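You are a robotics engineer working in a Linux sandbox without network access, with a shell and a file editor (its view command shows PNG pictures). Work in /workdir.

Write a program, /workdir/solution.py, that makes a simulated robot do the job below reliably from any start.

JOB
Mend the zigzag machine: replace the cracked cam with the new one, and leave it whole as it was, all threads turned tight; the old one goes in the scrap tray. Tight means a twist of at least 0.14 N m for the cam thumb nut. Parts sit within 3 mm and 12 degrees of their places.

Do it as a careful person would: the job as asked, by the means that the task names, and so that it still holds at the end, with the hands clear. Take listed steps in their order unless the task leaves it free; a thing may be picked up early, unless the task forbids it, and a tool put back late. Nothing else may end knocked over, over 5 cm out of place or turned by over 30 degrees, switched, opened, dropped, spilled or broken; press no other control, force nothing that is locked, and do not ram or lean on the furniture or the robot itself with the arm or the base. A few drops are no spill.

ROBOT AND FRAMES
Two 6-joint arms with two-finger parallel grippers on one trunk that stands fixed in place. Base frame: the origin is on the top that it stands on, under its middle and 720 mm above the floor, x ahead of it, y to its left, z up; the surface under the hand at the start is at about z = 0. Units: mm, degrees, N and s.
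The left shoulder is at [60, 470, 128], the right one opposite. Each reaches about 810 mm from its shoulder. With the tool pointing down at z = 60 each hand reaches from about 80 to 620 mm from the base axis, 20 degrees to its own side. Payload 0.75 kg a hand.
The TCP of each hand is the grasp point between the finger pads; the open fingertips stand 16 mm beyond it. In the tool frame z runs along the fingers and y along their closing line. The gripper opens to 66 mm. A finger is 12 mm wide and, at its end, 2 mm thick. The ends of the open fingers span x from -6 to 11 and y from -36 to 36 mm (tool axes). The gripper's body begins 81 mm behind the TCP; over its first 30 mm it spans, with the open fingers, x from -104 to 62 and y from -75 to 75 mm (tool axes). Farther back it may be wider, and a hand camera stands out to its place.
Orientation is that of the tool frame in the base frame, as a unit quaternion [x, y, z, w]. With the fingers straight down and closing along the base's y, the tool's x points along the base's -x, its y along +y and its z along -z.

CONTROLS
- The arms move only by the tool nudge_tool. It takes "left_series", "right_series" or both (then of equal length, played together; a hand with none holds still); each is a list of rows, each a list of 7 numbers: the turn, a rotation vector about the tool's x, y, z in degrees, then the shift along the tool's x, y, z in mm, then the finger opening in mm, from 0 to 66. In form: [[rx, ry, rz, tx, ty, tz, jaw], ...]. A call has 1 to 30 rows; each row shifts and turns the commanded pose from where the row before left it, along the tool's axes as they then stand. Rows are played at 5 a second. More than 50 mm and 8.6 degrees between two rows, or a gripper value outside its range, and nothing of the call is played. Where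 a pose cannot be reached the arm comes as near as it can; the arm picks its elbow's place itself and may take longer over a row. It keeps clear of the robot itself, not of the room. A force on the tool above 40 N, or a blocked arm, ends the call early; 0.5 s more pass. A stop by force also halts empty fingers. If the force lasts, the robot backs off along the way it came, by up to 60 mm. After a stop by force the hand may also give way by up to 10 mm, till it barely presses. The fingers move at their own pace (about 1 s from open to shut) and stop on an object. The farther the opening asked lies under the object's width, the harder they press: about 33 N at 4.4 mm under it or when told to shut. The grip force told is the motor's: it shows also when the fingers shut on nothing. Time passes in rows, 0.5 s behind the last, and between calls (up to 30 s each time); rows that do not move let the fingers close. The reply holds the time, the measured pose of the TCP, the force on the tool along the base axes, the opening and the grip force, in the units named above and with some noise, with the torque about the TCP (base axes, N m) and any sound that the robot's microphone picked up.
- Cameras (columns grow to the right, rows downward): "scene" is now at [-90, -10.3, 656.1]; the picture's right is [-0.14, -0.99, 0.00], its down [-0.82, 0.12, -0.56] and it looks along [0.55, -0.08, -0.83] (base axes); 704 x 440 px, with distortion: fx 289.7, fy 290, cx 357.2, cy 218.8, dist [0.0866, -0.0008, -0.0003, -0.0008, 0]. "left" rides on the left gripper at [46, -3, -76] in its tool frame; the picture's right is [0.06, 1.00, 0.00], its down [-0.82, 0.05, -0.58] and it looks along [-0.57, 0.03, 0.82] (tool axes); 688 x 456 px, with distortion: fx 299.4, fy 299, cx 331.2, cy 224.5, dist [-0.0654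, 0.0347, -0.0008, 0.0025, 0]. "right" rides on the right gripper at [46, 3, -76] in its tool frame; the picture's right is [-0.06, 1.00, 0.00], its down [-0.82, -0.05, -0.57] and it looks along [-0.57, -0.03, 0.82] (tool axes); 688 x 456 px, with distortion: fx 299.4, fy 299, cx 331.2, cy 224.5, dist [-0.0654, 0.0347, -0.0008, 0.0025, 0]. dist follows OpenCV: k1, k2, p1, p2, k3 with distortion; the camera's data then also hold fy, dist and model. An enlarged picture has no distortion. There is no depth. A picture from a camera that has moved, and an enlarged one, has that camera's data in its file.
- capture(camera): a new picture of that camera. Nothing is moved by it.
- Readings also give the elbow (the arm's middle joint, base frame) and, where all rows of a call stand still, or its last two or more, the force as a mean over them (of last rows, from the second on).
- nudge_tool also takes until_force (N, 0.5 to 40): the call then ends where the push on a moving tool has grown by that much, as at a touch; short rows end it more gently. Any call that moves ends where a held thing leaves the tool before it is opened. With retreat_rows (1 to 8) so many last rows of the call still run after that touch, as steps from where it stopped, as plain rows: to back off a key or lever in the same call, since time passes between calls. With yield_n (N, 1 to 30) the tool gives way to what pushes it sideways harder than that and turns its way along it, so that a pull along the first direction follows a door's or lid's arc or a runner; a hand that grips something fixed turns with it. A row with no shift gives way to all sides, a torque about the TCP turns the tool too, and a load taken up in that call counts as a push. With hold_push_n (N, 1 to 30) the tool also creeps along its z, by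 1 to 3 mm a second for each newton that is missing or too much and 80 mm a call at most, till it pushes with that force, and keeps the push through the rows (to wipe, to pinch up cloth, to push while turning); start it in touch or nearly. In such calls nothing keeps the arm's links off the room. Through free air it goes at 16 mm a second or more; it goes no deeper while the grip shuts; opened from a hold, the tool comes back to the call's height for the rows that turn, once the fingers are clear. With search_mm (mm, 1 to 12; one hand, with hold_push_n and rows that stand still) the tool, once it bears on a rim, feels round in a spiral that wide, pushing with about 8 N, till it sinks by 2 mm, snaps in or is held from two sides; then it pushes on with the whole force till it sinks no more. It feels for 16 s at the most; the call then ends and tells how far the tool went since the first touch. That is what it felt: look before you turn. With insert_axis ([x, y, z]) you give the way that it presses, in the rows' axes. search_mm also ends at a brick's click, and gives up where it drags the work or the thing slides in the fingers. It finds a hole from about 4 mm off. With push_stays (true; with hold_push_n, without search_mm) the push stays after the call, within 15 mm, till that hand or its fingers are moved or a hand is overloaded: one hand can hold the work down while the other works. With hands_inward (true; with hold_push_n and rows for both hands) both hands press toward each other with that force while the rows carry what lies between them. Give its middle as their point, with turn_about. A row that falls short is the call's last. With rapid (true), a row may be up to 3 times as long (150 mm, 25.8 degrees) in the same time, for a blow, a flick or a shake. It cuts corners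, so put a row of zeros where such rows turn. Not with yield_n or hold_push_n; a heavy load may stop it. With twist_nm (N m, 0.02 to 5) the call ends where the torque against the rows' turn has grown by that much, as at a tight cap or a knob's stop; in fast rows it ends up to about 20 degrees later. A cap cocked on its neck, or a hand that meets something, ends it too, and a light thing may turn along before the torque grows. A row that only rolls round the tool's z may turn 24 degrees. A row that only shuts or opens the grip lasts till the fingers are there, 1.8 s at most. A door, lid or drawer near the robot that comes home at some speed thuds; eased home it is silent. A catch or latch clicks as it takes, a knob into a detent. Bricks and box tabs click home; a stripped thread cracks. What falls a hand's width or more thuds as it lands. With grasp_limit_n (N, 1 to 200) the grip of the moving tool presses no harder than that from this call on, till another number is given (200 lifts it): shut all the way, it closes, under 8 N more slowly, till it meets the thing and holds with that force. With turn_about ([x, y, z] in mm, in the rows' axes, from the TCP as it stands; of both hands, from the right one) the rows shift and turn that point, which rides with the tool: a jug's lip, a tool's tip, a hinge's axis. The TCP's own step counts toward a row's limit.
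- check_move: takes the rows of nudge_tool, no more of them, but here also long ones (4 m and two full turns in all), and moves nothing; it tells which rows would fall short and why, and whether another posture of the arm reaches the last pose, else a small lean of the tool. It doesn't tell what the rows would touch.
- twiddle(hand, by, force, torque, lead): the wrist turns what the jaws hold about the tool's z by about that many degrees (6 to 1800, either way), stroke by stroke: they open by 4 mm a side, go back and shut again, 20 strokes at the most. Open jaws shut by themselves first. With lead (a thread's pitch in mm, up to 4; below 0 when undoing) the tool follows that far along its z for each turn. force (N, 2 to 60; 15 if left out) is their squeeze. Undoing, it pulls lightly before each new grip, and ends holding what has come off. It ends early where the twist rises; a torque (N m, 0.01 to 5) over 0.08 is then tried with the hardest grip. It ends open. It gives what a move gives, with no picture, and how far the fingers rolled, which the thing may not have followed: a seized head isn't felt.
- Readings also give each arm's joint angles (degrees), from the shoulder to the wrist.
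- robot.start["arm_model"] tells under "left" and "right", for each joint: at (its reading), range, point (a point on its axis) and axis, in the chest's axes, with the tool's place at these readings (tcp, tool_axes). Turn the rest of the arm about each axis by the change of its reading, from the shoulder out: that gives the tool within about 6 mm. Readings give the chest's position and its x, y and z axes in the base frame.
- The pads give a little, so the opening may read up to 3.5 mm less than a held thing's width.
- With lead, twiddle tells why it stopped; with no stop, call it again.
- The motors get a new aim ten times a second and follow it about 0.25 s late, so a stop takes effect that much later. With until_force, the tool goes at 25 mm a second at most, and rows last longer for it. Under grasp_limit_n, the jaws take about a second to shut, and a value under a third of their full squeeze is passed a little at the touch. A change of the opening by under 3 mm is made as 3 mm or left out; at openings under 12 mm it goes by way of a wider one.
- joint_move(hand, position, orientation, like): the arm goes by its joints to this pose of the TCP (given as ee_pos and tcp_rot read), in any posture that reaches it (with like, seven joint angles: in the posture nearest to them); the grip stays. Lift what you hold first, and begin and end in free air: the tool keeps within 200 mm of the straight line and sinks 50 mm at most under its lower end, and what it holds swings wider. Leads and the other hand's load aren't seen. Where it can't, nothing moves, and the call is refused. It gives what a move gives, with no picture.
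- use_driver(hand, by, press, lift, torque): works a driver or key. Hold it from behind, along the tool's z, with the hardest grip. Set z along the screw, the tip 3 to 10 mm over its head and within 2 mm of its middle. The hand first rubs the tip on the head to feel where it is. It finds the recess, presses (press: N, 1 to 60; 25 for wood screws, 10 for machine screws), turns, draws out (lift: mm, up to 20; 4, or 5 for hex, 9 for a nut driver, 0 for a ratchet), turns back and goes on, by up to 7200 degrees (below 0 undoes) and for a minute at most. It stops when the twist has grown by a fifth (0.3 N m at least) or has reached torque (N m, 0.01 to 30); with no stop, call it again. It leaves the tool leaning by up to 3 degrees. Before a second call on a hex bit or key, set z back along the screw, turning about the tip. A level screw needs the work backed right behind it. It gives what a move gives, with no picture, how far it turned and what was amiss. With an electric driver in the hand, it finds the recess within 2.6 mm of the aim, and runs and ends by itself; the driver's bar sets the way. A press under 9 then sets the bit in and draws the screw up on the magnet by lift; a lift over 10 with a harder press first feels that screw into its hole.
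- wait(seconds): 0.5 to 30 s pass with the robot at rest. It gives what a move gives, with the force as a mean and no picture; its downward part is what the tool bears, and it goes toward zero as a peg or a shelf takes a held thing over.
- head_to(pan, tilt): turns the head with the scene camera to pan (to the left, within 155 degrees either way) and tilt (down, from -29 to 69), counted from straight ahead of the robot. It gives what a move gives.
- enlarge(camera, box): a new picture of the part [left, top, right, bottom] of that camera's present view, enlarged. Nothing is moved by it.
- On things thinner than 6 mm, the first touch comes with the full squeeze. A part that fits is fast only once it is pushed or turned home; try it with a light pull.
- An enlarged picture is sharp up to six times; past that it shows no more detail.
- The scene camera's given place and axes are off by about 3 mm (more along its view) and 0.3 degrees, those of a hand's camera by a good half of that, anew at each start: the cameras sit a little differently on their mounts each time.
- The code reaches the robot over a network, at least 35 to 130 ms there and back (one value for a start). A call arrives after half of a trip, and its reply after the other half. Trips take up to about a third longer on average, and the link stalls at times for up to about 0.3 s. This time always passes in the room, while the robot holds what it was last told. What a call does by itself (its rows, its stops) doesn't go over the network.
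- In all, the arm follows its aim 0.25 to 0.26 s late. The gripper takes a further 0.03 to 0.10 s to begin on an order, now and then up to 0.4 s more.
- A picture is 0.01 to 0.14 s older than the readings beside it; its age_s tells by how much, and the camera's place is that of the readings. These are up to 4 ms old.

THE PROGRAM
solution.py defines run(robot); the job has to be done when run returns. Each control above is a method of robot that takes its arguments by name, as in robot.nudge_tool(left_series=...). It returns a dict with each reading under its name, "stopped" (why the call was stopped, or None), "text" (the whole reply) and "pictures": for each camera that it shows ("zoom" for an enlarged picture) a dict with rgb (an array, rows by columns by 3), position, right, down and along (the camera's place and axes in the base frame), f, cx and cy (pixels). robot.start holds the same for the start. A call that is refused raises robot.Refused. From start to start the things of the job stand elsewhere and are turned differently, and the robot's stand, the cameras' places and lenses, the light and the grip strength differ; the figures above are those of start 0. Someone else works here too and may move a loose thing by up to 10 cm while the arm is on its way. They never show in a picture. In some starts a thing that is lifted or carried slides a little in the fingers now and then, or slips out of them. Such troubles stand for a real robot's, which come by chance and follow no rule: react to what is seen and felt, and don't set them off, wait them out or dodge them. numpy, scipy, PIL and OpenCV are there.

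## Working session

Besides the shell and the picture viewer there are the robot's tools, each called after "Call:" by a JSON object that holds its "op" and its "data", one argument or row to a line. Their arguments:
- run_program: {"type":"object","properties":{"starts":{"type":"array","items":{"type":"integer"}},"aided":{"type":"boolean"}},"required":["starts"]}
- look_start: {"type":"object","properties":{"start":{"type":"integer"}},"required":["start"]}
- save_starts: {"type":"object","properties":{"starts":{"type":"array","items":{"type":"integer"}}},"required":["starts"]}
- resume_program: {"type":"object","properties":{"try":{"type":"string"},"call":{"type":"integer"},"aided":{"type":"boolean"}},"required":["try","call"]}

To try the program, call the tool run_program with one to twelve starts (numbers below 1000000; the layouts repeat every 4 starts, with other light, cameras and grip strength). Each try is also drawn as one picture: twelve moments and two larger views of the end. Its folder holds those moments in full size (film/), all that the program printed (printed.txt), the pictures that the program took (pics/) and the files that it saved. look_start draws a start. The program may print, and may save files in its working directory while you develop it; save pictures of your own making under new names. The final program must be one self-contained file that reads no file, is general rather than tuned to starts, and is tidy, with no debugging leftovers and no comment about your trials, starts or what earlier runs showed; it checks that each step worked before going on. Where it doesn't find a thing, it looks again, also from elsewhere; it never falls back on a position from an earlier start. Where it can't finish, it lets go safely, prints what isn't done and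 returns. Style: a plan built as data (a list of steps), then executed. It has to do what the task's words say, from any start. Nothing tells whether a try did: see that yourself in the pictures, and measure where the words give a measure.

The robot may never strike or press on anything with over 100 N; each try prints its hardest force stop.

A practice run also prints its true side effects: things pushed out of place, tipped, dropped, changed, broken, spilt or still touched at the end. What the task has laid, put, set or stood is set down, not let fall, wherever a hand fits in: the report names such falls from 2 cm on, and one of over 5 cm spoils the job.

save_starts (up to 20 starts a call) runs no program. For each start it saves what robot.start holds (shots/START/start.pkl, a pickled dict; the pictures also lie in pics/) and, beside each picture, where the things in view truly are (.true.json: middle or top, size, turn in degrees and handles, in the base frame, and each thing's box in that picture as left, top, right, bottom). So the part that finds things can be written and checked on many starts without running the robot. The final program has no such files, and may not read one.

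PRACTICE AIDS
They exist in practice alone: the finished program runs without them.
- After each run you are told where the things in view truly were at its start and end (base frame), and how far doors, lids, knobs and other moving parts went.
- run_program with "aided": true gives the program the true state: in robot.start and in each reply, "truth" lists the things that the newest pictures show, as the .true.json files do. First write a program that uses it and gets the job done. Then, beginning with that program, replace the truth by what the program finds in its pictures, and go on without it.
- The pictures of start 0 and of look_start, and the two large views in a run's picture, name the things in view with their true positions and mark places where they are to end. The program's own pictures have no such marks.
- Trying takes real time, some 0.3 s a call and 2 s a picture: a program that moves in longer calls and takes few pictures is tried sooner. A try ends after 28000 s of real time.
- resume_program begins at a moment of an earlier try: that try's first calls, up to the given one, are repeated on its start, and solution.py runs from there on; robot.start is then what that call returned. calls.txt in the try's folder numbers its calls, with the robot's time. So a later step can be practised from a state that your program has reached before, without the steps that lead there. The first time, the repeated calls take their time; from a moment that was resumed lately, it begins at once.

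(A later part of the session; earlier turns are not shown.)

```bash
cd /workdir && cat src/f_arm.py src/g_bench.py
```

```text
# ---------------------------------------------------------------------------- the robot

class Trouble(Exception):
    """A step did not go as it should."""


class Link:
    """Calls the robot and keeps its newest readings."""

    def __init__(self, robot):
        self.robot, self.readings = robot, dict(robot.start)

    def call(self, control, **arguments):
        try:
            reply = getattr(self.robot, control)(**arguments)
        except self.robot.Refused as refusal:
            raise Trouble(f"{control} was refused: {refusal}") from refusal
        self.readings.update(reply)
        return reply


class Chain:
    """An arm's kinematics, over the six joints that turn."""

    def __init__(self, model, chest):
        self.turning = np.linalg.norm(model["axis"], axis=1) > .5
        self.at, self.limits, points, axes = (np.array(model[k], float)[self.turning] for k in ("at", "range", "point", "axis"))
        self.points, self.axes = transform(chest, points), unit(axes) @ chest[:3, :3].T
        self.tool = chest @ pose(model["tcp"], Rotation.from_matrix(np.transpose(model["tool_axes"])).as_matrix())

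    def links(self, joints):
        """How each link has moved from the model's posture."""
        moves = [np.eye(4)]
        for point, axis, angle in zip(self.points, self.axes, np.radians(joints - self.at)):
            turn = cv2.Rodrigues(axis * angle)[0]
            moves.append(moves[-1] @ pose(point - turn @ point, turn))
        return np.array(moves[1:])

    def pose(self, joints):
        return self.links(joints)[-1] @ self.tool

    def pivots(self, links):
        return np.einsum("kij,kj->ki", links[:, :3, :3], self.points) + links[:, :3, 3]

    def solve(self, T, joints):
        """The joint angles for the pose T, or as near as it gets, in the posture of the given ones."""
        for _ in range(40):
            links = self.links(joints)
            now, axes = links[-1] @ self.tool, np.einsum("kij,kj->ki", links[:, :3, :3], self.axes)
            J = np.c_[np.radians(np.cross(axes, now[:3, 3] - self.pivots(links))), 4 * axes].T
            miss = np.r_[T[:3, 3] - now[:3, 3], 4 * to_vector(T @ inverse(now))[3:]]
            change = np.linalg.solve(J.T @ J + (1e-3 + min(miss @ miss, 400) / 400) * np.eye(6), J.T @ miss)
            joints = np.clip(joints + change * min(1, 20 / (abs(change).max() + 1e-9)), *self.limits.T)
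            if abs(change).max() < 1e-3:
                break
        return joints


class Camera:
    def __init__(self, link, name):
        self.link, self.name = link, name
        start = link.robot.start["pictures"][name]
        self.lens, self.size = View(start), np.array(start["rgb"].shape[1::-1])

    def picture(self, points=None, most=5.0):
        """An undistorted view of everything, or enlarged round the given points of the room."""
        middle, zoom = self.size / 2, 1.0
        if points is not None:
            pixels = np.clip(self.lens.pixels(transform(inverse(self.pose()), points)), 0, self.size)
            low, high = pixels.min(0), pixels.max(0)
            middle, zoom = (low + high) / 2, np.clip((self.size / (high - low + 16)).min(), 1, most)
        half = self.size / zoom / 2
        middle = np.clip(middle, half, self.size - half)
        box = np.round(np.r_[middle - half, middle + half]).astype(int).tolist()
        view = View(self.link.call("enlarge", camera=self.name, box=box)["pictures"]["zoom"])
        self.taken_from(view.given)
        return view


class HeadCamera(Camera):
    def __init__(self, link, belief):
        super().__init__(link, "scene")
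        self.belief, self.given = belief, self.lens.given
        belief.forget("scene", (2.5, 2.5, 4, .3, .3, .3))

    def taken_from(self, given):
        self.given = given

    def pose(self):
        return self.given @ from_vector(self.belief["scene"])

    def turn_to(self, point):
        x, y, z = point - self.given[:3, 3]
        self.link.call("head_to", pan=np.degrees(np.arctan2(y, x)), tilt=min(68.0, np.degrees(np.arctan2(-z, np.hypot(x, y)))))
        return self.picture()


class HandCamera(Camera):
    def __init__(self, link, belief, arm):
        super().__init__(link, arm.side)
        self.belief, self.arm = belief, arm
        self.mount = inverse(arm.reading()) @ self.lens.given
        belief.forget(arm.side + " camera", (1.2, 1.2, 2, .2, .2, .2))

    def taken_from(self, given):
        self.arm.note(given @ inverse(self.mount))

    def pose(self):
        return self.arm.pose() @ self.mount @ from_vector(self.belief[self.name + " camera"])


class Arm:
    """One arm. Its poses are the tool's believed true ones; the readings' errors are taken out here."""

    SLACK = np.array([.22, .55, .45, .15, .2, .25])  # how far friction holds each joint behind its aim
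    DRIFT = np.array([.3, .4, .4, .4, .4, .3])       # the part of a reading's error that changes with posture

    def __init__(self, link, belief, side):
        self.link, self.belief, self.side = link, belief, side
        readings = link.readings
        chest = pose(readings["chest position"], Rotation.from_matrix(np.transpose(readings["chest axes"])).as_matrix())
        self.chain = Chain(readings["arm_model"][side], chest)
        self.shoulder = self.chain.points[1]
        self.joints = self.chain.solve(self.reading(), self.chain.at)
        self.home = self.chain.pose(self.joints)
        self.command, self.droop = None, np.array([0, -1., -.5, 0, 0, 0])
        self.jaw = min(66.0, self.opening())
        belief.forget(side + " offsets", (1.5, 1.2, 1.5, 3.5, 2.5, 2.5))
        belief.forget(side + " drift", self.DRIFT)
        belief.forget(side + " stand", (1.5, 1.5, 1.5))
        self.camera = HandCamera(link, belief, self)

    def reading(self):
        readings = self.link.readings
        return pose(readings[self.side + "_ee_pos"], Rotation.from_quat(readings[self.side + "_tcp_rot"]).as_matrix())

    def opening(self):
        return self.link.readings[self.side + "_opening"]

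    def twist(self):
        """The torque that works against a roll of the wrist, its own friction included."""
        return -float(np.dot(self.link.readings[self.side + "_torque"], self.reading()[:3, 2]))

    def wrist(self):
        """How far the wrist is rolled about the tool's z."""
        return self.joints[5] * np.sign(self.chain.axes[5] @ self.chain.tool[:3, 2])

    def note(self, reading):
        joints = self.chain.solve(reading, np.array(self.link.readings[self.side + "_joint angles"])[self.chain.turning])
        self.belief.forget(self.side + " drift", self.DRIFT, np.exp(-np.linalg.norm(joints - self.joints) / 200))
        self.joints = joints

    def errors(self):
        return self.belief[self.side + " offsets"] + self.belief[self.side + " drift"]

    def pose_at(self, joints):
        return shifted(self.chain.pose(joints + self.errors()), *self.belief[self.side + " stand"])

    def pose(self):
        return self.pose_at(self.joints)

    def joints_for(self, T, near):
        """The joint readings with which the tool truly is at T."""
        return self.chain.solve(shifted(T, *-self.belief[self.side + " stand"]), near + self.errors()) - self.errors()

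    def bearing(self, point):
        return np.degrees(np.arctan2(*(point - self.shoulder)[1::-1]))

    def posture(self, T):
        """The joint readings for T, or None where T is out of easy reach."""
        joints = self.joints_for(T, np.array([self.bearing(T[:3, 3]) * self.chain.axes[0, 2], 0, 90, 0, 90, 0]))
        low, high = self.chain.limits.T
        easy = (joints > low + (5, 5, 20, 5, 120, 35)).all() and (joints < high - (5, 5, 8, 5, 4, 35)).all()
        return joints if easy and gap(self.pose_at(joints), T).max() < .2 else None

    def do(self, control, **arguments):
        """A call after which the commanded pose is no longer known."""
        reply = self.link.call(control, **arguments)
        self.command = None
        self.note(self.reading())
        return reply

    def find_command(self):
        """In free air, sets the commanded pose to a known one that leaves the tool where it is."""
        aim = self.chain.pose(self.joints + self.droop)
        self.do("joint_move", hand=self.side, position=aim[:3, 3].tolist(), like=self.link.readings[self.side + "_joint angles"],
                orientation=Rotation.from_matrix(aim[:3, :3]).as_quat().tolist())
        self.command = aim

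    def nudge(self, rows, **limits):
        """Plays rows of a turn and a shift; tells why they were stopped, if they were."""
        command = self.command
        series = [[*map(float, row), self.jaw] for row in rows]
        reply = self.do("nudge_tool", **{self.side + "_series": series}, **limits)
        stopped = reply["stopped"] or ("a pose is out of reach" if "out of reach" in reply["text"] else None)
        if command is not None and not stopped:
            for row in series:
                command = command @ from_vector(row[3:6] + row[:3])
            self.command = command
        return stopped

    def play(self, aims):
        """Commands these joint angles one after the other."""
        if self.command is None:
            self.command = self.chain.pose(self.joints + self.droop)
        command, rows = self.command, []
        for aim in map(self.chain.pose, aims):
            count = int(max(gap(command, aim) / (48, 8.4))) + 1
            for goal in [between(command, aim, (k + 1) / count) for k in range(count)]:
                rows.append(np.roll(to_vector(inverse(command) @ goal), 3))
                command = goal
        for first in range(0, len(rows), 30):
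            stopped = self.nudge(rows[first:first + 30])
            if stopped:
                raise Trouble(f"the {self.side} arm was stopped: {stopped}")

    def aim(self, goal, start):
        """The command that brings the joints from start to goal against gravity and friction."""
        return goal + self.droop + .9 * self.SLACK * np.clip((goal - start) / .1, -1, 1)

    def glide(self, *path, step=25.0):
        """Moves along straight lines through these poses."""
        start, joints, aims = self.pose(), self.joints, []
        for end in path:
            count = int(max(gap(start, end) / (step, 6))) + 1
            for k in range(count):
                T = between(start, end, (k + 1) / count)
                goal = self.joints_for(T, joints)
                if gap(self.pose_at(goal), T).max() > 15:
                    raise Trouble(f"the {self.side} arm does not reach {T[:3, 3].round()}")
                aims.append(self.aim(goal, joints))
                joints = goal
            start = end
        self.play(aims + aims[-1:] * 2)

    def raised(self, T, level):
        """T with its fingertips at least at this level, leaning outward as far as the reach asks."""
        tips = (T @ TIPS)[:3, 3]
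        T, tips = shifted(T, z=max(level - tips[2], 0)), np.r_[tips[:2], max(level, tips[2])]
        heading = upright(*tips, self.bearing(tips))
        for lean in range(0, 46, 3):
            leaning = heading @ from_vector([0, 0, 0, 0, -lean, 0]) @ inverse(heading) @ T
            if self.posture(leaning) is not None:
                return leaning
        raise Trouble(f"the {self.side} arm does not reach over {tips.round()}")

    def travel(self, goal, level):
        """Goes up to a level, across and down to the goal."""
        if abs(self.wrist()) > 130:
            unroll = from_vector([0, 0, 0, 0, 0, -self.wrist()])
            self.glide(self.raised(self.pose() @ unroll, min(level, (self.pose() @ TIPS)[2, 3] + 20)) @ inverse(unroll), step=8)
            self.roll(-self.wrist())
        up, over = self.raised(self.pose(), level), self.raised(goal, level)
        across = []
        for share in np.linspace(0, 1, 7):
            T = self.pose_at(self.posture(up) + share * (self.posture(over) - self.posture(up))) @ TIPS
            across.append(pose((up @ TIPS + share * (over - up) @ TIPS)[:3, 3], T[:3, :3]) @ inverse(TIPS))
        self.glide(*across, goal)

    def trim(self, T, learning=.2):
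        """A small correction toward T, made mostly by the wrist, whose joints stick least."""
        miss = self.joints_for(T, self.joints) - self.joints
        J = derivative(lambda joints: self.chain.pose(joints) @ TIPS, self.joints) / np.c_[[.2, .2, .6, .3, .3, .3]]
        goal = self.joints + np.linalg.solve(J.T @ J + np.diag([100, 150, 40, 1, 1, 1]), J.T @ J @ miss)
        self.play([self.aim(goal, self.joints)] * 3)
        self.droop = np.clip(self.droop + learning * np.clip(goal - self.joints, -1, 1), -2.5, 2.5)

    def miss(self, T):
        """How far the fingertips are from where T has them: sideways, in height, and in degrees."""
        x, y, z = (self.pose() @ TIPS - T @ TIPS)[:3, 3]
        return np.array([np.hypot(x, y), abs(z), gap(self.pose(), T)[1]])

    def settle(self, T, within=(1.0, 1.5, 1.2), tries=8):
        """In free air, corrects till the tool is this near to T."""
        for _ in range(tries):
            if (self.miss(T) < within).all():
                return True
            self.trim(T)
        return (self.miss(T) < within).all()

    def roll(self, angle, pace=22.0, **limits):
        """Rolls the wrist alone by this angle about the tool's z; tells why it stopped short, if it did."""
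        count = int(abs(angle) / pace) + 1
        return self.nudge([[0, 0, angle / count, 0, 0, 0]] * count + [[0] * 6], **limits)

    def set_jaw(self, opening):
        self.jaw = opening
        self.nudge([[0] * 6] * 2)
        return self.opening()


DOWN = from_vector([0, 0, 0, 0, 180, 0])
TIPS = pose((0, 0, TIP))


def pointing_down(azimuth, lean=0.0):
    """The tool's axes with its camera looking toward the azimuth and its fingers leaning that way."""
    return from_vector([0, 0, 0, 0, 0, azimuth]) @ from_vector([0, 0, 0, 0, -lean, 0]) @ DOWN


# ---------------------------------------------------------------------------- looking

# Spreads of a thing's place (mm) and turn (degrees).
ON_TABLE = (4, 4, .4, .2, .2, 8)
ON_SPINDLE = (.3, .3, .4, .4, .4, 3)
IN_HAND = (1.5, .8, 1.5, 2, 2, 3)
UNSURE = (2, 2, 3, 1.5, 1.5, 6)

CONVINCING = .77  # the support that a fit needs where it is only a guess that the thing is there
WORK_AREA = np.array([[-40, -560], [600, 560]])
POLE = solid(ring(48, 12), 0, 300)


class TableMap:
    """Which cells of the table are bare, and how high the things on it stand."""

    CELL, CORNER, UNKNOWN = 8.0, np.array([-200, -720]), 280

    def __init__(self, bench, view):
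        self.bench = bench
        self.points = grid(np.arange(112), np.arange(180), [0]).reshape(112, 180, 3) * self.CELL + [*self.CORNER, 0]
        self.bases = [shifted_body(solid(ring(radius, 12), 0, height), arm.shoulder)
                      for arm in bench.arms for radius, height in ((116, 12), (80, 90), (65, 200))] + [POLE]
        to_camera = inverse(bench.head.pose())
        view.hidden[:] = 0
        for body in self.bodies():
            view.hide(transform(to_camera, body), 3)
        pixels = view.pixels(transform(to_camera, self.points))
        red, _, blue = np.moveaxis(colours(view.soft, pixels), -1, 0)
        blueness, shown = (blue - red) / (blue + red + 10), view.shows(pixels)
        self.bare = shown & (blueness > .45 * np.percentile(blueness[shown], 80))
        self.unknown = ndimage.binary_opening(shown & ~self.bare, iterations=2)

    def bodies(self, without=()):
        things = [thing for thing in self.bench.known() if thing not in without and not isinstance(thing.carrier, Arm)]
        return self.bases + [transform(thing.pose(), body) for thing in things for body in thing.body]

    def cells(self, points):
        index = np.round((points[..., :2] - self.CORNER) / self.CELL).astype(int)
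        return tuple(np.moveaxis(np.clip(index, 0, np.array(self.bare.shape) - 1), -1, 0))

    def heights(self, without, margin):
        """The height of all but these things, each grown sideways by the margin."""
        heights = self.unknown * np.float32(self.UNKNOWN)
        for body in self.bodies(without):
            outline = cv2.convexHull(np.int32(self.cells(body)[::-1]).T.copy())
            heights = np.maximum(heights, cv2.fillConvexPoly(np.zeros_like(heights), outline, float(body[:, 2].max())))
        return cv2.dilate(heights, cv2.getStructuringElement(cv2.MORPH_ELLIPSE, (2 * round(margin / self.CELL) + 1,) * 2))

    def give_up(self, point):
        """Counts the table round a point as taken."""
        self.bare &= np.linalg.norm(self.points[..., :2] - point[:2], axis=-1) > 30

    def room(self):
        """For each cell, how far it is to the nearest one that is not bare."""
        return ndimage.distance_transform_edt(self.bare) * self.CELL


def shifted_body(body, place):
    return body + [place[0], place[1], 0]


class Bench:
    """The robot's arms and cameras and the things on the table."""

    def __init__(self, robot):
        self.link, self.belief = Link(robot), Belief()
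        self.head = HeadCamera(self.link, self.belief)
        self.arms = [Arm(self.link, self.belief, side) for side in ("left", "right")]
        self.things = {name: Thing(self.belief, name, *model) for name, *model in (
            ("machine", DECK, [solid(box(a[0], b[0], a[1], b[1]), a[2], b[2]) for a, b in MACHINE_BOXES]),
            ("cover", COVER, [solid(box(-45, 45, -143, 143), 0, 63), solid(box(-7, 7, -40, 40), 63, 80)], COVER_GRIP),
            ("nut", NUT, [solid(ring(11.2, 12), 0, NUT_HEIGHT)], NUT_GRIP),
            ("scallop cam", SCALLOP_CAM, CAM_BODY, CAM_GRIP),
            ("cracked cam", CRACKED_CAM, CAM_BODY, CAM_GRIP),
            ("new cam", NEW_CAM, CAM_BODY, CAM_GRIP),
            ("tray", TRAY, [solid(box(-50, 50, -60, 60), 0, 25)]))}
        self.machine, self.cover, self.nut, self.tray = (self.things[k] for k in ("machine", "cover", "nut", "tray"))
        self.table = None

    def known(self):
        return [thing for thing in self.things.values() if thing.anchor is not None]

    def blockers(self, camera, thing):
        """Convex bodies that may stand between the camera and the thing."""
        bodies = []
        for arm in self.arms:
            tool = arm.pose()
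            if camera in (self.head, arm.camera):
                bodies += [transform(tool, body) for body in finger_bodies(arm.opening())]
            if camera is self.head:
                pivots = arm.chain.pivots(arm.chain.links(arm.joints))
                ball = solid(ring(38, 6), -30, 30)
                bodies += [transform(tool, HAND_POINTS)] + [np.vstack([a + ball, b + ball]) for a, b in zip(pivots, pivots[1:])]
        if thing is self.machine:
            bodies.append(transform(thing.pose(), SHAFT_BLOCKS))
        level = DECK_TOP if thing is self.machine else thing.top()[2]
        if DECK_TOP < level < STUD_TOP - 2:
            bodies.append(transform(self.machine.pose(), solid(ring(5, 8), level, STUD_TOP)))
        for other in self.known():
            covered = self.cover.carrier is self.machine and other.carrier is self.machine and other is not self.cover
            if other not in (thing, thing.carrier, self.tray) and not covered and other.top()[2] > level + 2:
                bodies += [transform(other.pose(), body) for body in other.body]
        return bodies

    def close_up(self, camera, thing):
        spread = self.belief.spread(lambda: inverse(camera.pose()) @ thing.pose())[1]
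        border = solid(box(-1, 1, -1, 1), -1, 1) * (6 + 2.5 * np.sqrt(np.diag(spread)[:3].max()))
        outline = solid(box(-41, 41, -86, 191), DECK_TOP, STUD_TOP) if thing is self.machine else np.vstack(thing.body)
        return camera.picture((transform(thing.pose(), outline)[:, None] + border).reshape(-1, 3),
                              6 if camera is self.head else 2.5)

    def match(self, camera, view, thing):
        """Fits the thing's shape to the view, starting from where the thing is believed to be."""
        view.hidden[:] = 0
        for body in self.blockers(camera, thing):
            view.hide(transform(inverse(camera.pose()), body))

        def measure():
            return inverse(camera.pose()) @ thing.pose()

        return measure, fit_shape(view, thing.shape, measure(), self.belief.spread(measure)[1])

    def see(self, camera, thing, view=None, support=0.0):
        """Whether the thing shows about where it is believed to be; if so, the belief is refined."""
        measure, fit = self.match(camera, view or self.close_up(camera, thing), thing)
        seen = fit.good and fit.support > support
        if seen:
            self.belief.learn(measure, fit)
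        return seen

    def follow(self, camera, thing, sigma):
        """Like see, for a thing that may have shifted: a second look allows for so much more spread."""
        if self.see(camera, thing):
            return True
        self.belief.loosen(thing.name, sigma)
        return self.see(camera, thing)

    def calibrate_hand_camera(self, arm):
        def measure():
            return inverse(arm.camera.pose()) @ arm.pose()

        fit = fit_shape(arm.camera.picture(), finger_edges(arm.opening()), measure(), self.belief.spread(measure)[1])
        if fit.good:
            self.belief.learn(measure, fit)

    def examine(self, camera, thing, place, sigma):
        """Takes a close look at a place (x, y, z, yaw) where the thing may stand."""
        thing.put(None, upright(*place), sigma)
        view = self.close_up(camera, thing)
        if thing.body is CAM_BODY:
            fit = self.match(camera, view, thing)[1]
            x, y, _ = (camera.pose() @ fit.pose)[:3, 3]
            places = grid([x], [y], [place[2]], np.arange(0, 360, 12))
            fits = [Fit(view, thing.shape, inverse(camera.pose()) @ upright(*p), np.diag(np.square(sigma)), np.zeros(6)) for p in places]
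            thing.put(None, upright(*places[np.argmax([fit.merit for fit in fits])]), sigma)
        return self.see(camera, thing, view, CONVINCING)

    def search(self, camera, thing, low, high, z=0.0):
        """Looks for a thing that stands at height z anywhere between these corners."""
        step = thing.shape[0].depth * .8
        yaws = np.arange(-90, 90, 5 if thing is self.cover else 12) if thing in (self.cover, self.tray) else [0]
        places = grid(np.arange(low[0], high[0], step), np.arange(low[1], high[1], step), [z], yaws)
        reach = np.abs(np.vstack(thing.body)[:, :2]).max()
        view = camera.picture(solid(box(low[0] - reach, high[0] + reach, low[1] - reach, high[1] + reach), z, z + thing.height))
        for other in self.known():
            if other not in (thing, self.tray) and other.top()[2] > z + 5 and (other is not self.machine or z < DECK_TOP):
                for body in other.body:
                    view.hide(transform(inverse(camera.pose()) @ other.pose(), body))
        for place in best_places(view, thing.shape[:1], camera.pose(), places, 4 * step, 4):
            if self.examine(camera, thing, place, (step, step, *ON_TABLE[2:])):
                return True
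        thing.anchor = None
        return False

    def search_near(self, camera, thing, point, radius, z=0.0):
        return self.search(camera, thing, point[:2] - radius, point[:2] + radius, z)

    def face_machine(self):
        self.head.turn_to(self.machine.top() * [1, 1, .4] + [60, 60, 0])

    def still_there(self, thing):
        """Whether the head camera shows a thing where it was left; if not, it counts as lost."""
        if thing.anchor is not None:
            self.belief.loosen(thing.name, (1, 1, .5 if thing.carrier else 0, 0, 0, 1))
            if not self.see(self.head, thing):
                thing.lose()
        return thing.anchor is not None

    def spot(self, thing):
        """Looks for a lost thing on the table with the head camera: round where it was, then all over."""
        near = thing.last_seen is not None and self.search_near(self.head, thing, thing.last_seen, 130)
        return near or self.search(self.head, thing, *WORK_AREA)

    def scan(self, thing):
        """Looks for a lost thing more closely: in the tray, on the deck, and over the table with the head turned."""
        if thing not in (self.cover, self.tray):
            if self.tray.anchor is not None and self.search_near(self.head, thing, self.tray.top(), 55, TRAY_FLOOR):
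                return True
            deck = transform(self.machine.pose(), solid(box(-40, 40, -85, 190), 0, 0))
            if self.cover.carrier is not self.machine and self.search(self.head, thing, deck.min(0), deck.max(0), DECK_TOP):
                return True
        found = False
        for y in (280, -280):
            if not found:
                self.head.turn_to(np.array([250, y, 0.]))
                found = any(self.search(self.head, thing, corner, corner + (330, 290)) for corner in grid((-40, 280), (y - 280, y)))
        self.face_machine()
        return found
```

```bash
cd /workdir && cat src/h_hands.py
```

```text
# ---------------------------------------------------------------------------- handling things

def grip_pose(grip, heading, lean):
    """The tool's pose in the axes of a thing that it holds."""
    return pose((0, 0, grip.height)) @ pointing_down(heading, lean) @ pose((-grip.ahead, 0, -TIP))


class Hands:
    """Chooses arms and grips, and picks things up and sets them down."""

    def __init__(self, bench):
        self.bench, self.belief = bench, bench.belief

    # ------------------------------------------------------------------------ choosing

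    def effort(self, arm, T, heights):
        """How awkward a tool pose is for the arm; infinite where it is out of reach or would hit something."""
        table, tips = self.bench.table, (T @ TIPS)[:3, 3]
        radius = np.linalg.norm(tips[:2] - arm.shoulder[:2])
        hand = np.vstack([tips + share * (transform(T, HAND_POINTS) - tips) for share in (.5, .75, 1)])
        if not 120 < radius < 620 or (hand[:, 2] < heights[0][table.cells(hand)] + 10).any():
            return np.inf
        joints = arm.posture(T)
        if joints is None or arm.posture(shifted(T, z=10)) is None:
            return np.inf
        elbow, wrist = arm.chain.pivots(arm.chain.links(joints))[[2, 4]]
        forearm = np.linspace(elbow, wrist, 8)[2:]
        if (forearm[:, 2] < heights[1][table.cells(forearm)] + 45).any():
            return np.inf
        crowding = (hand[:, 2] < heights[1][table.cells(hand)] + 10).mean()
        return (joints[5] / 60) ** 2 + (joints[3] / 30) ** 2 + (radius / 400) ** 2 + (50 / joints[2]) ** 2 + 30 * crowding

    def choose(self, thing, targets, arms=None, leans=None):
        """The arm, the grip and the target pose with which a thing is best moved, or None."""
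        stack = [other for other in self.bench.known() if other.carrier is self.bench.machine and other is not self.bench.cover]
        heights = [self.bench.table.heights([thing] + stack, margin) for margin in (10, 32)]
        options = []
        for arm in arms or self.bench.arms:
            for rank, lean in enumerate(leans or thing.grip.leans):
                for heading in thing.grip.headings:
                    grip = grip_pose(thing.grip, heading, lean)
                    options.append((rank + self.effort(arm, thing.pose() @ grip, heights), arm, grip))
        if thing.carrier in self.bench.arms:
            options = [(0, thing.carrier, inverse(thing.local()))]
        least, best = np.inf, None
        for first, arm, grip in sorted(options, key=lambda option: option[0]):
            for target in targets if first + 1 < least else ():
                total = first + self.effort(arm, target @ grip, heights)
                if total < least:
                    least, best = total, (arm, grip, target)
        return best

    def free_places(self, thing, arm):
        """Poses on the bare table, well apart from everything else, where the arm could leave the thing."""
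        table, long = self.bench.table, thing is self.bench.cover
        places = grid(np.arange(172, 600, 16), np.arange(-560, 560, 16), [0], np.arange(-90, 90, 15) if long else [0])
        room, radius = table.room(), np.linalg.norm(places[:, :2] - arm.shoulder[:2], axis=1)
        if long:
            along = np.c_[-np.sin(np.radians(places[:, 3])), np.cos(np.radians(places[:, 3]))]
            spare = np.min([room[table.cells(places[:, :2] + k * along)] for k in range(-110, 111, 22)], 0) - 52
            cost = ((radius - 440) / 80) ** 2 + (places[:, 3] / 40) ** 2 - np.minimum(spare, 40) / 8
        else:
            spare, way = room[table.cells(places)] - 30, np.linalg.norm(places[:, :3] - self.bench.machine.top(), axis=1)
            cost = ((radius - 320) / 80) ** 2 + way / 100 - np.minimum(spare, 40) / 10
        cost[spare < 5] = np.inf
        for _ in range(8):
            if np.isfinite(cost.min()):
                x, y, z, yaw = places[cost.argmin()]
                cost[np.linalg.norm(places[:, :2] - (x, y), axis=1) < 50] = np.inf
                yield [upright(x, y, z, yaw + turn) for turn in range(0, 360, 180 if long else 20)]

    def choose_aside(self, thing, arms, leans=None):
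        """Like choose, with a free place on the table as the target."""
        for arm in [thing.carrier] if thing.carrier in arms else arms:
            for targets in self.free_places(thing, arm):
                choice = self.choose(thing, targets, [arm], leans)
                if choice:
                    return choice
        raise Trouble(f"no hand can bring the {thing.name} to a free place")

    # ------------------------------------------------------------------------ moving

    def load(self, arm):
        return next((thing for thing in self.bench.known() if thing.carrier is arm), None)

    def level(self, arm):
        """The height at which the fingertips and their load pass over everything."""
        load = self.load(arm)
        tops = [thing.top()[2] for thing in self.bench.known() if thing is not load]
        return max(tops + [STUD_TOP + 5]) + 25 + (load.grip.height if load else 0)

    def travel(self, arm, goal):
        arm.travel(goal, self.level(arm))
        if gap(arm.pose(), goal)[0] > 20:
            arm.find_command()
            raise Trouble(f"the {arm.side} arm does not arrive where it is sent")
        arm.settle(goal, (2.5, 3.5, 2), 3)

    def rest(self, arm):
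        for _ in range(2):
            if gap(arm.pose(), arm.home)[0] > 30:
                arm.travel(arm.home, self.level(arm))
                arm.find_command()

    def peer(self, thing):
        """Looks for a lost thing with the hand cameras, which see behind the machine too."""
        for arm in self.bench.arms:
            for x, y in ((380, 130), (330, 380), (130, 230)):
                point = np.array([x, y * np.sign(arm.shoulder[1]), 0])
                over = upright(*point[:2], 300, arm.bearing(point)) @ pose((-40, 0, 0)) @ pointing_down(0, -10) @ inverse(TIPS)
                arm.jaw = 66
                arm.travel(arm.raised(over, 0), self.level(arm))
                if self.bench.search_near(arm.camera, thing, point, 170):
                    self.rest(arm)
                    return True
            self.rest(arm)
        return False

    def holding(self, thing, target):
        """The tool pose at which the held thing is at the target."""
        return target @ inverse(thing.local())

    def grips(self, arm, thing):
        return abs(arm.opening() - thing.grip.width) < 2.5

    def check_hold(self, thing):
        """Looks how the thing lies in the fingers now."""
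        arm = thing.carrier
        if not self.grips(arm, thing):
            raise Trouble(f"the {thing.name} is not in the fingers as it should be")
        self.belief.loosen(thing.name, .4 * np.array(IN_HAND))
        if not self.bench.follow(arm.camera, thing, 3 * np.array(IN_HAND)):
            raise Trouble(f"the {thing.name} does not show in the fingers")

    def reach_for(self, arm, thing, grip):
        """Brings the open fingers round a thing, looking at it on the way."""
        bench = self.bench
        arm.jaw = thing.grip.opening
        self.travel(arm, arm.raised(thing.pose() @ grip, thing.top()[2] + 45))
        for height in (thing.height - thing.grip.height + 12, 0, None):
            if thing.carrier is bench.machine and thing is not bench.cover:
                bench.see(arm.camera, bench.machine)
            if not bench.follow(arm.camera, thing, UNSURE):
                thing.lose()
                raise Trouble(f"the {thing.name} is not where it was")
            if height is not None:
                goal = arm.raised(shifted(thing.pose() @ grip, z=height), 0)
                arm.glide(goal, step=6)
                arm.settle(goal, (1.5, 3, 1.5) if height else (1.2, 1.5, 1.5), 6)
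        if not arm.settle(thing.pose() @ grip, (2.5, 3, 3)):
            raise Trouble(f"the fingers do not get round the {thing.name}")

    def grasp(self, arm, thing):
        opening = arm.set_jaw(0)
        if not self.grips(arm, thing):
            arm.set_jaw(thing.grip.opening + 6)
            raise Trouble(f"the fingers shut to {opening} mm on the {thing.name}")

    def take_over(self, arm, thing):
        self.grasp(arm, thing)
        thing.put(arm, inverse(arm.pose()) @ thing.pose(), (1, 1, .5, .7, .7, 2))
        self.check_hold(thing)

    def lift(self, thing):
        """Draws a held thing straight up till it is clear of the table or of the spindle."""
        arm, start = thing.carrier, thing.pose()
        height = start[2, 3] + 20 if start[2, 3] < DECK_TOP - 30 else STUD_TOP + (20 if thing is self.bench.cover else 9)
        for extra in (0, 6, 12):
            if thing.pose()[2, 3] < height - 5:
                arm.glide(self.holding(thing, shifted(start, z=height + extra - start[2, 3])), step=6)
        if thing.pose()[2, 3] < height - 5:
            raise Trouble(f"the {thing.name} does not come up")

    def press(self, thing, target, depth):
        """Lowers a held thing as if to this depth under the target; tells how high over the target it stays."""
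        thing.carrier.glide(self.holding(thing, shifted(target, z=-depth)), step=3)
        return thing.pose()[2, 3] - target[2, 3]

    def wiggle(self, thing, target, depth, swing=4.0):
        """Like press, but slides the thing to and fro on what it bears on, so that it can drop in."""
        off = unit(thing.pose()[:2, 3] - target[:2, 3])
        across = off[::-1] * (1, -1)
        path = [shifted(target, *swing * way, -depth) for way in (-off, 0 * off, across, -across, 0 * off, off, 0 * off)]
        thing.carrier.glide(*(self.holding(thing, T) for T in path), step=2)
        return thing.pose()[2, 3] - target[2, 3]

    def let_go(self, thing, carrier, sigma):
        """Opens the fingers round a thing that now bears on its carrier, and draws back."""
        arm, T = thing.carrier, thing.pose()
        arm.glide(arm.pose())
        arm.set_jaw(thing.grip.opening)
        T = upright(*T[:3, 3], yaw_of(T))
        thing.put(carrier, inverse(carrier.pose()) @ T if carrier else T, sigma)
        arm.glide(arm.raised(arm.pose(), thing.top()[2] + 25), step=8)

    def set_down(self, thing, target):
        """Sets a held thing down at the target, feeling for the surface; tells whether it then shows there."""
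        arm = thing.carrier
        self.belief.loosen(thing.name, IN_HAND)
        self.bench.see(arm.camera, thing)
        arm.glide(self.holding(thing, shifted(target, z=6)), step=8)
        for depth in (5, 10, 15):
            height = self.press(thing, target, depth)
            if height > 3 - depth:
                break
        if height > 12:
            raise Trouble(f"the {thing.name} does not get down to where it is to be left")
        self.let_go(thing, None, ON_TABLE)
        thing.anchor[2, 3] = target[2, 3]
        return self.bench.see(arm.camera, thing)

    def leave(self, thing, target):
        """Carries a held thing to a place on the table and sets it down there."""
        self.bench.table.give_up(target[:3, 3])
        self.travel(thing.carrier, self.holding(thing, shifted(target, z=25)))
        if not self.set_down(thing, target):
            raise Trouble(f"the {thing.name} does not show where it was set down")
```

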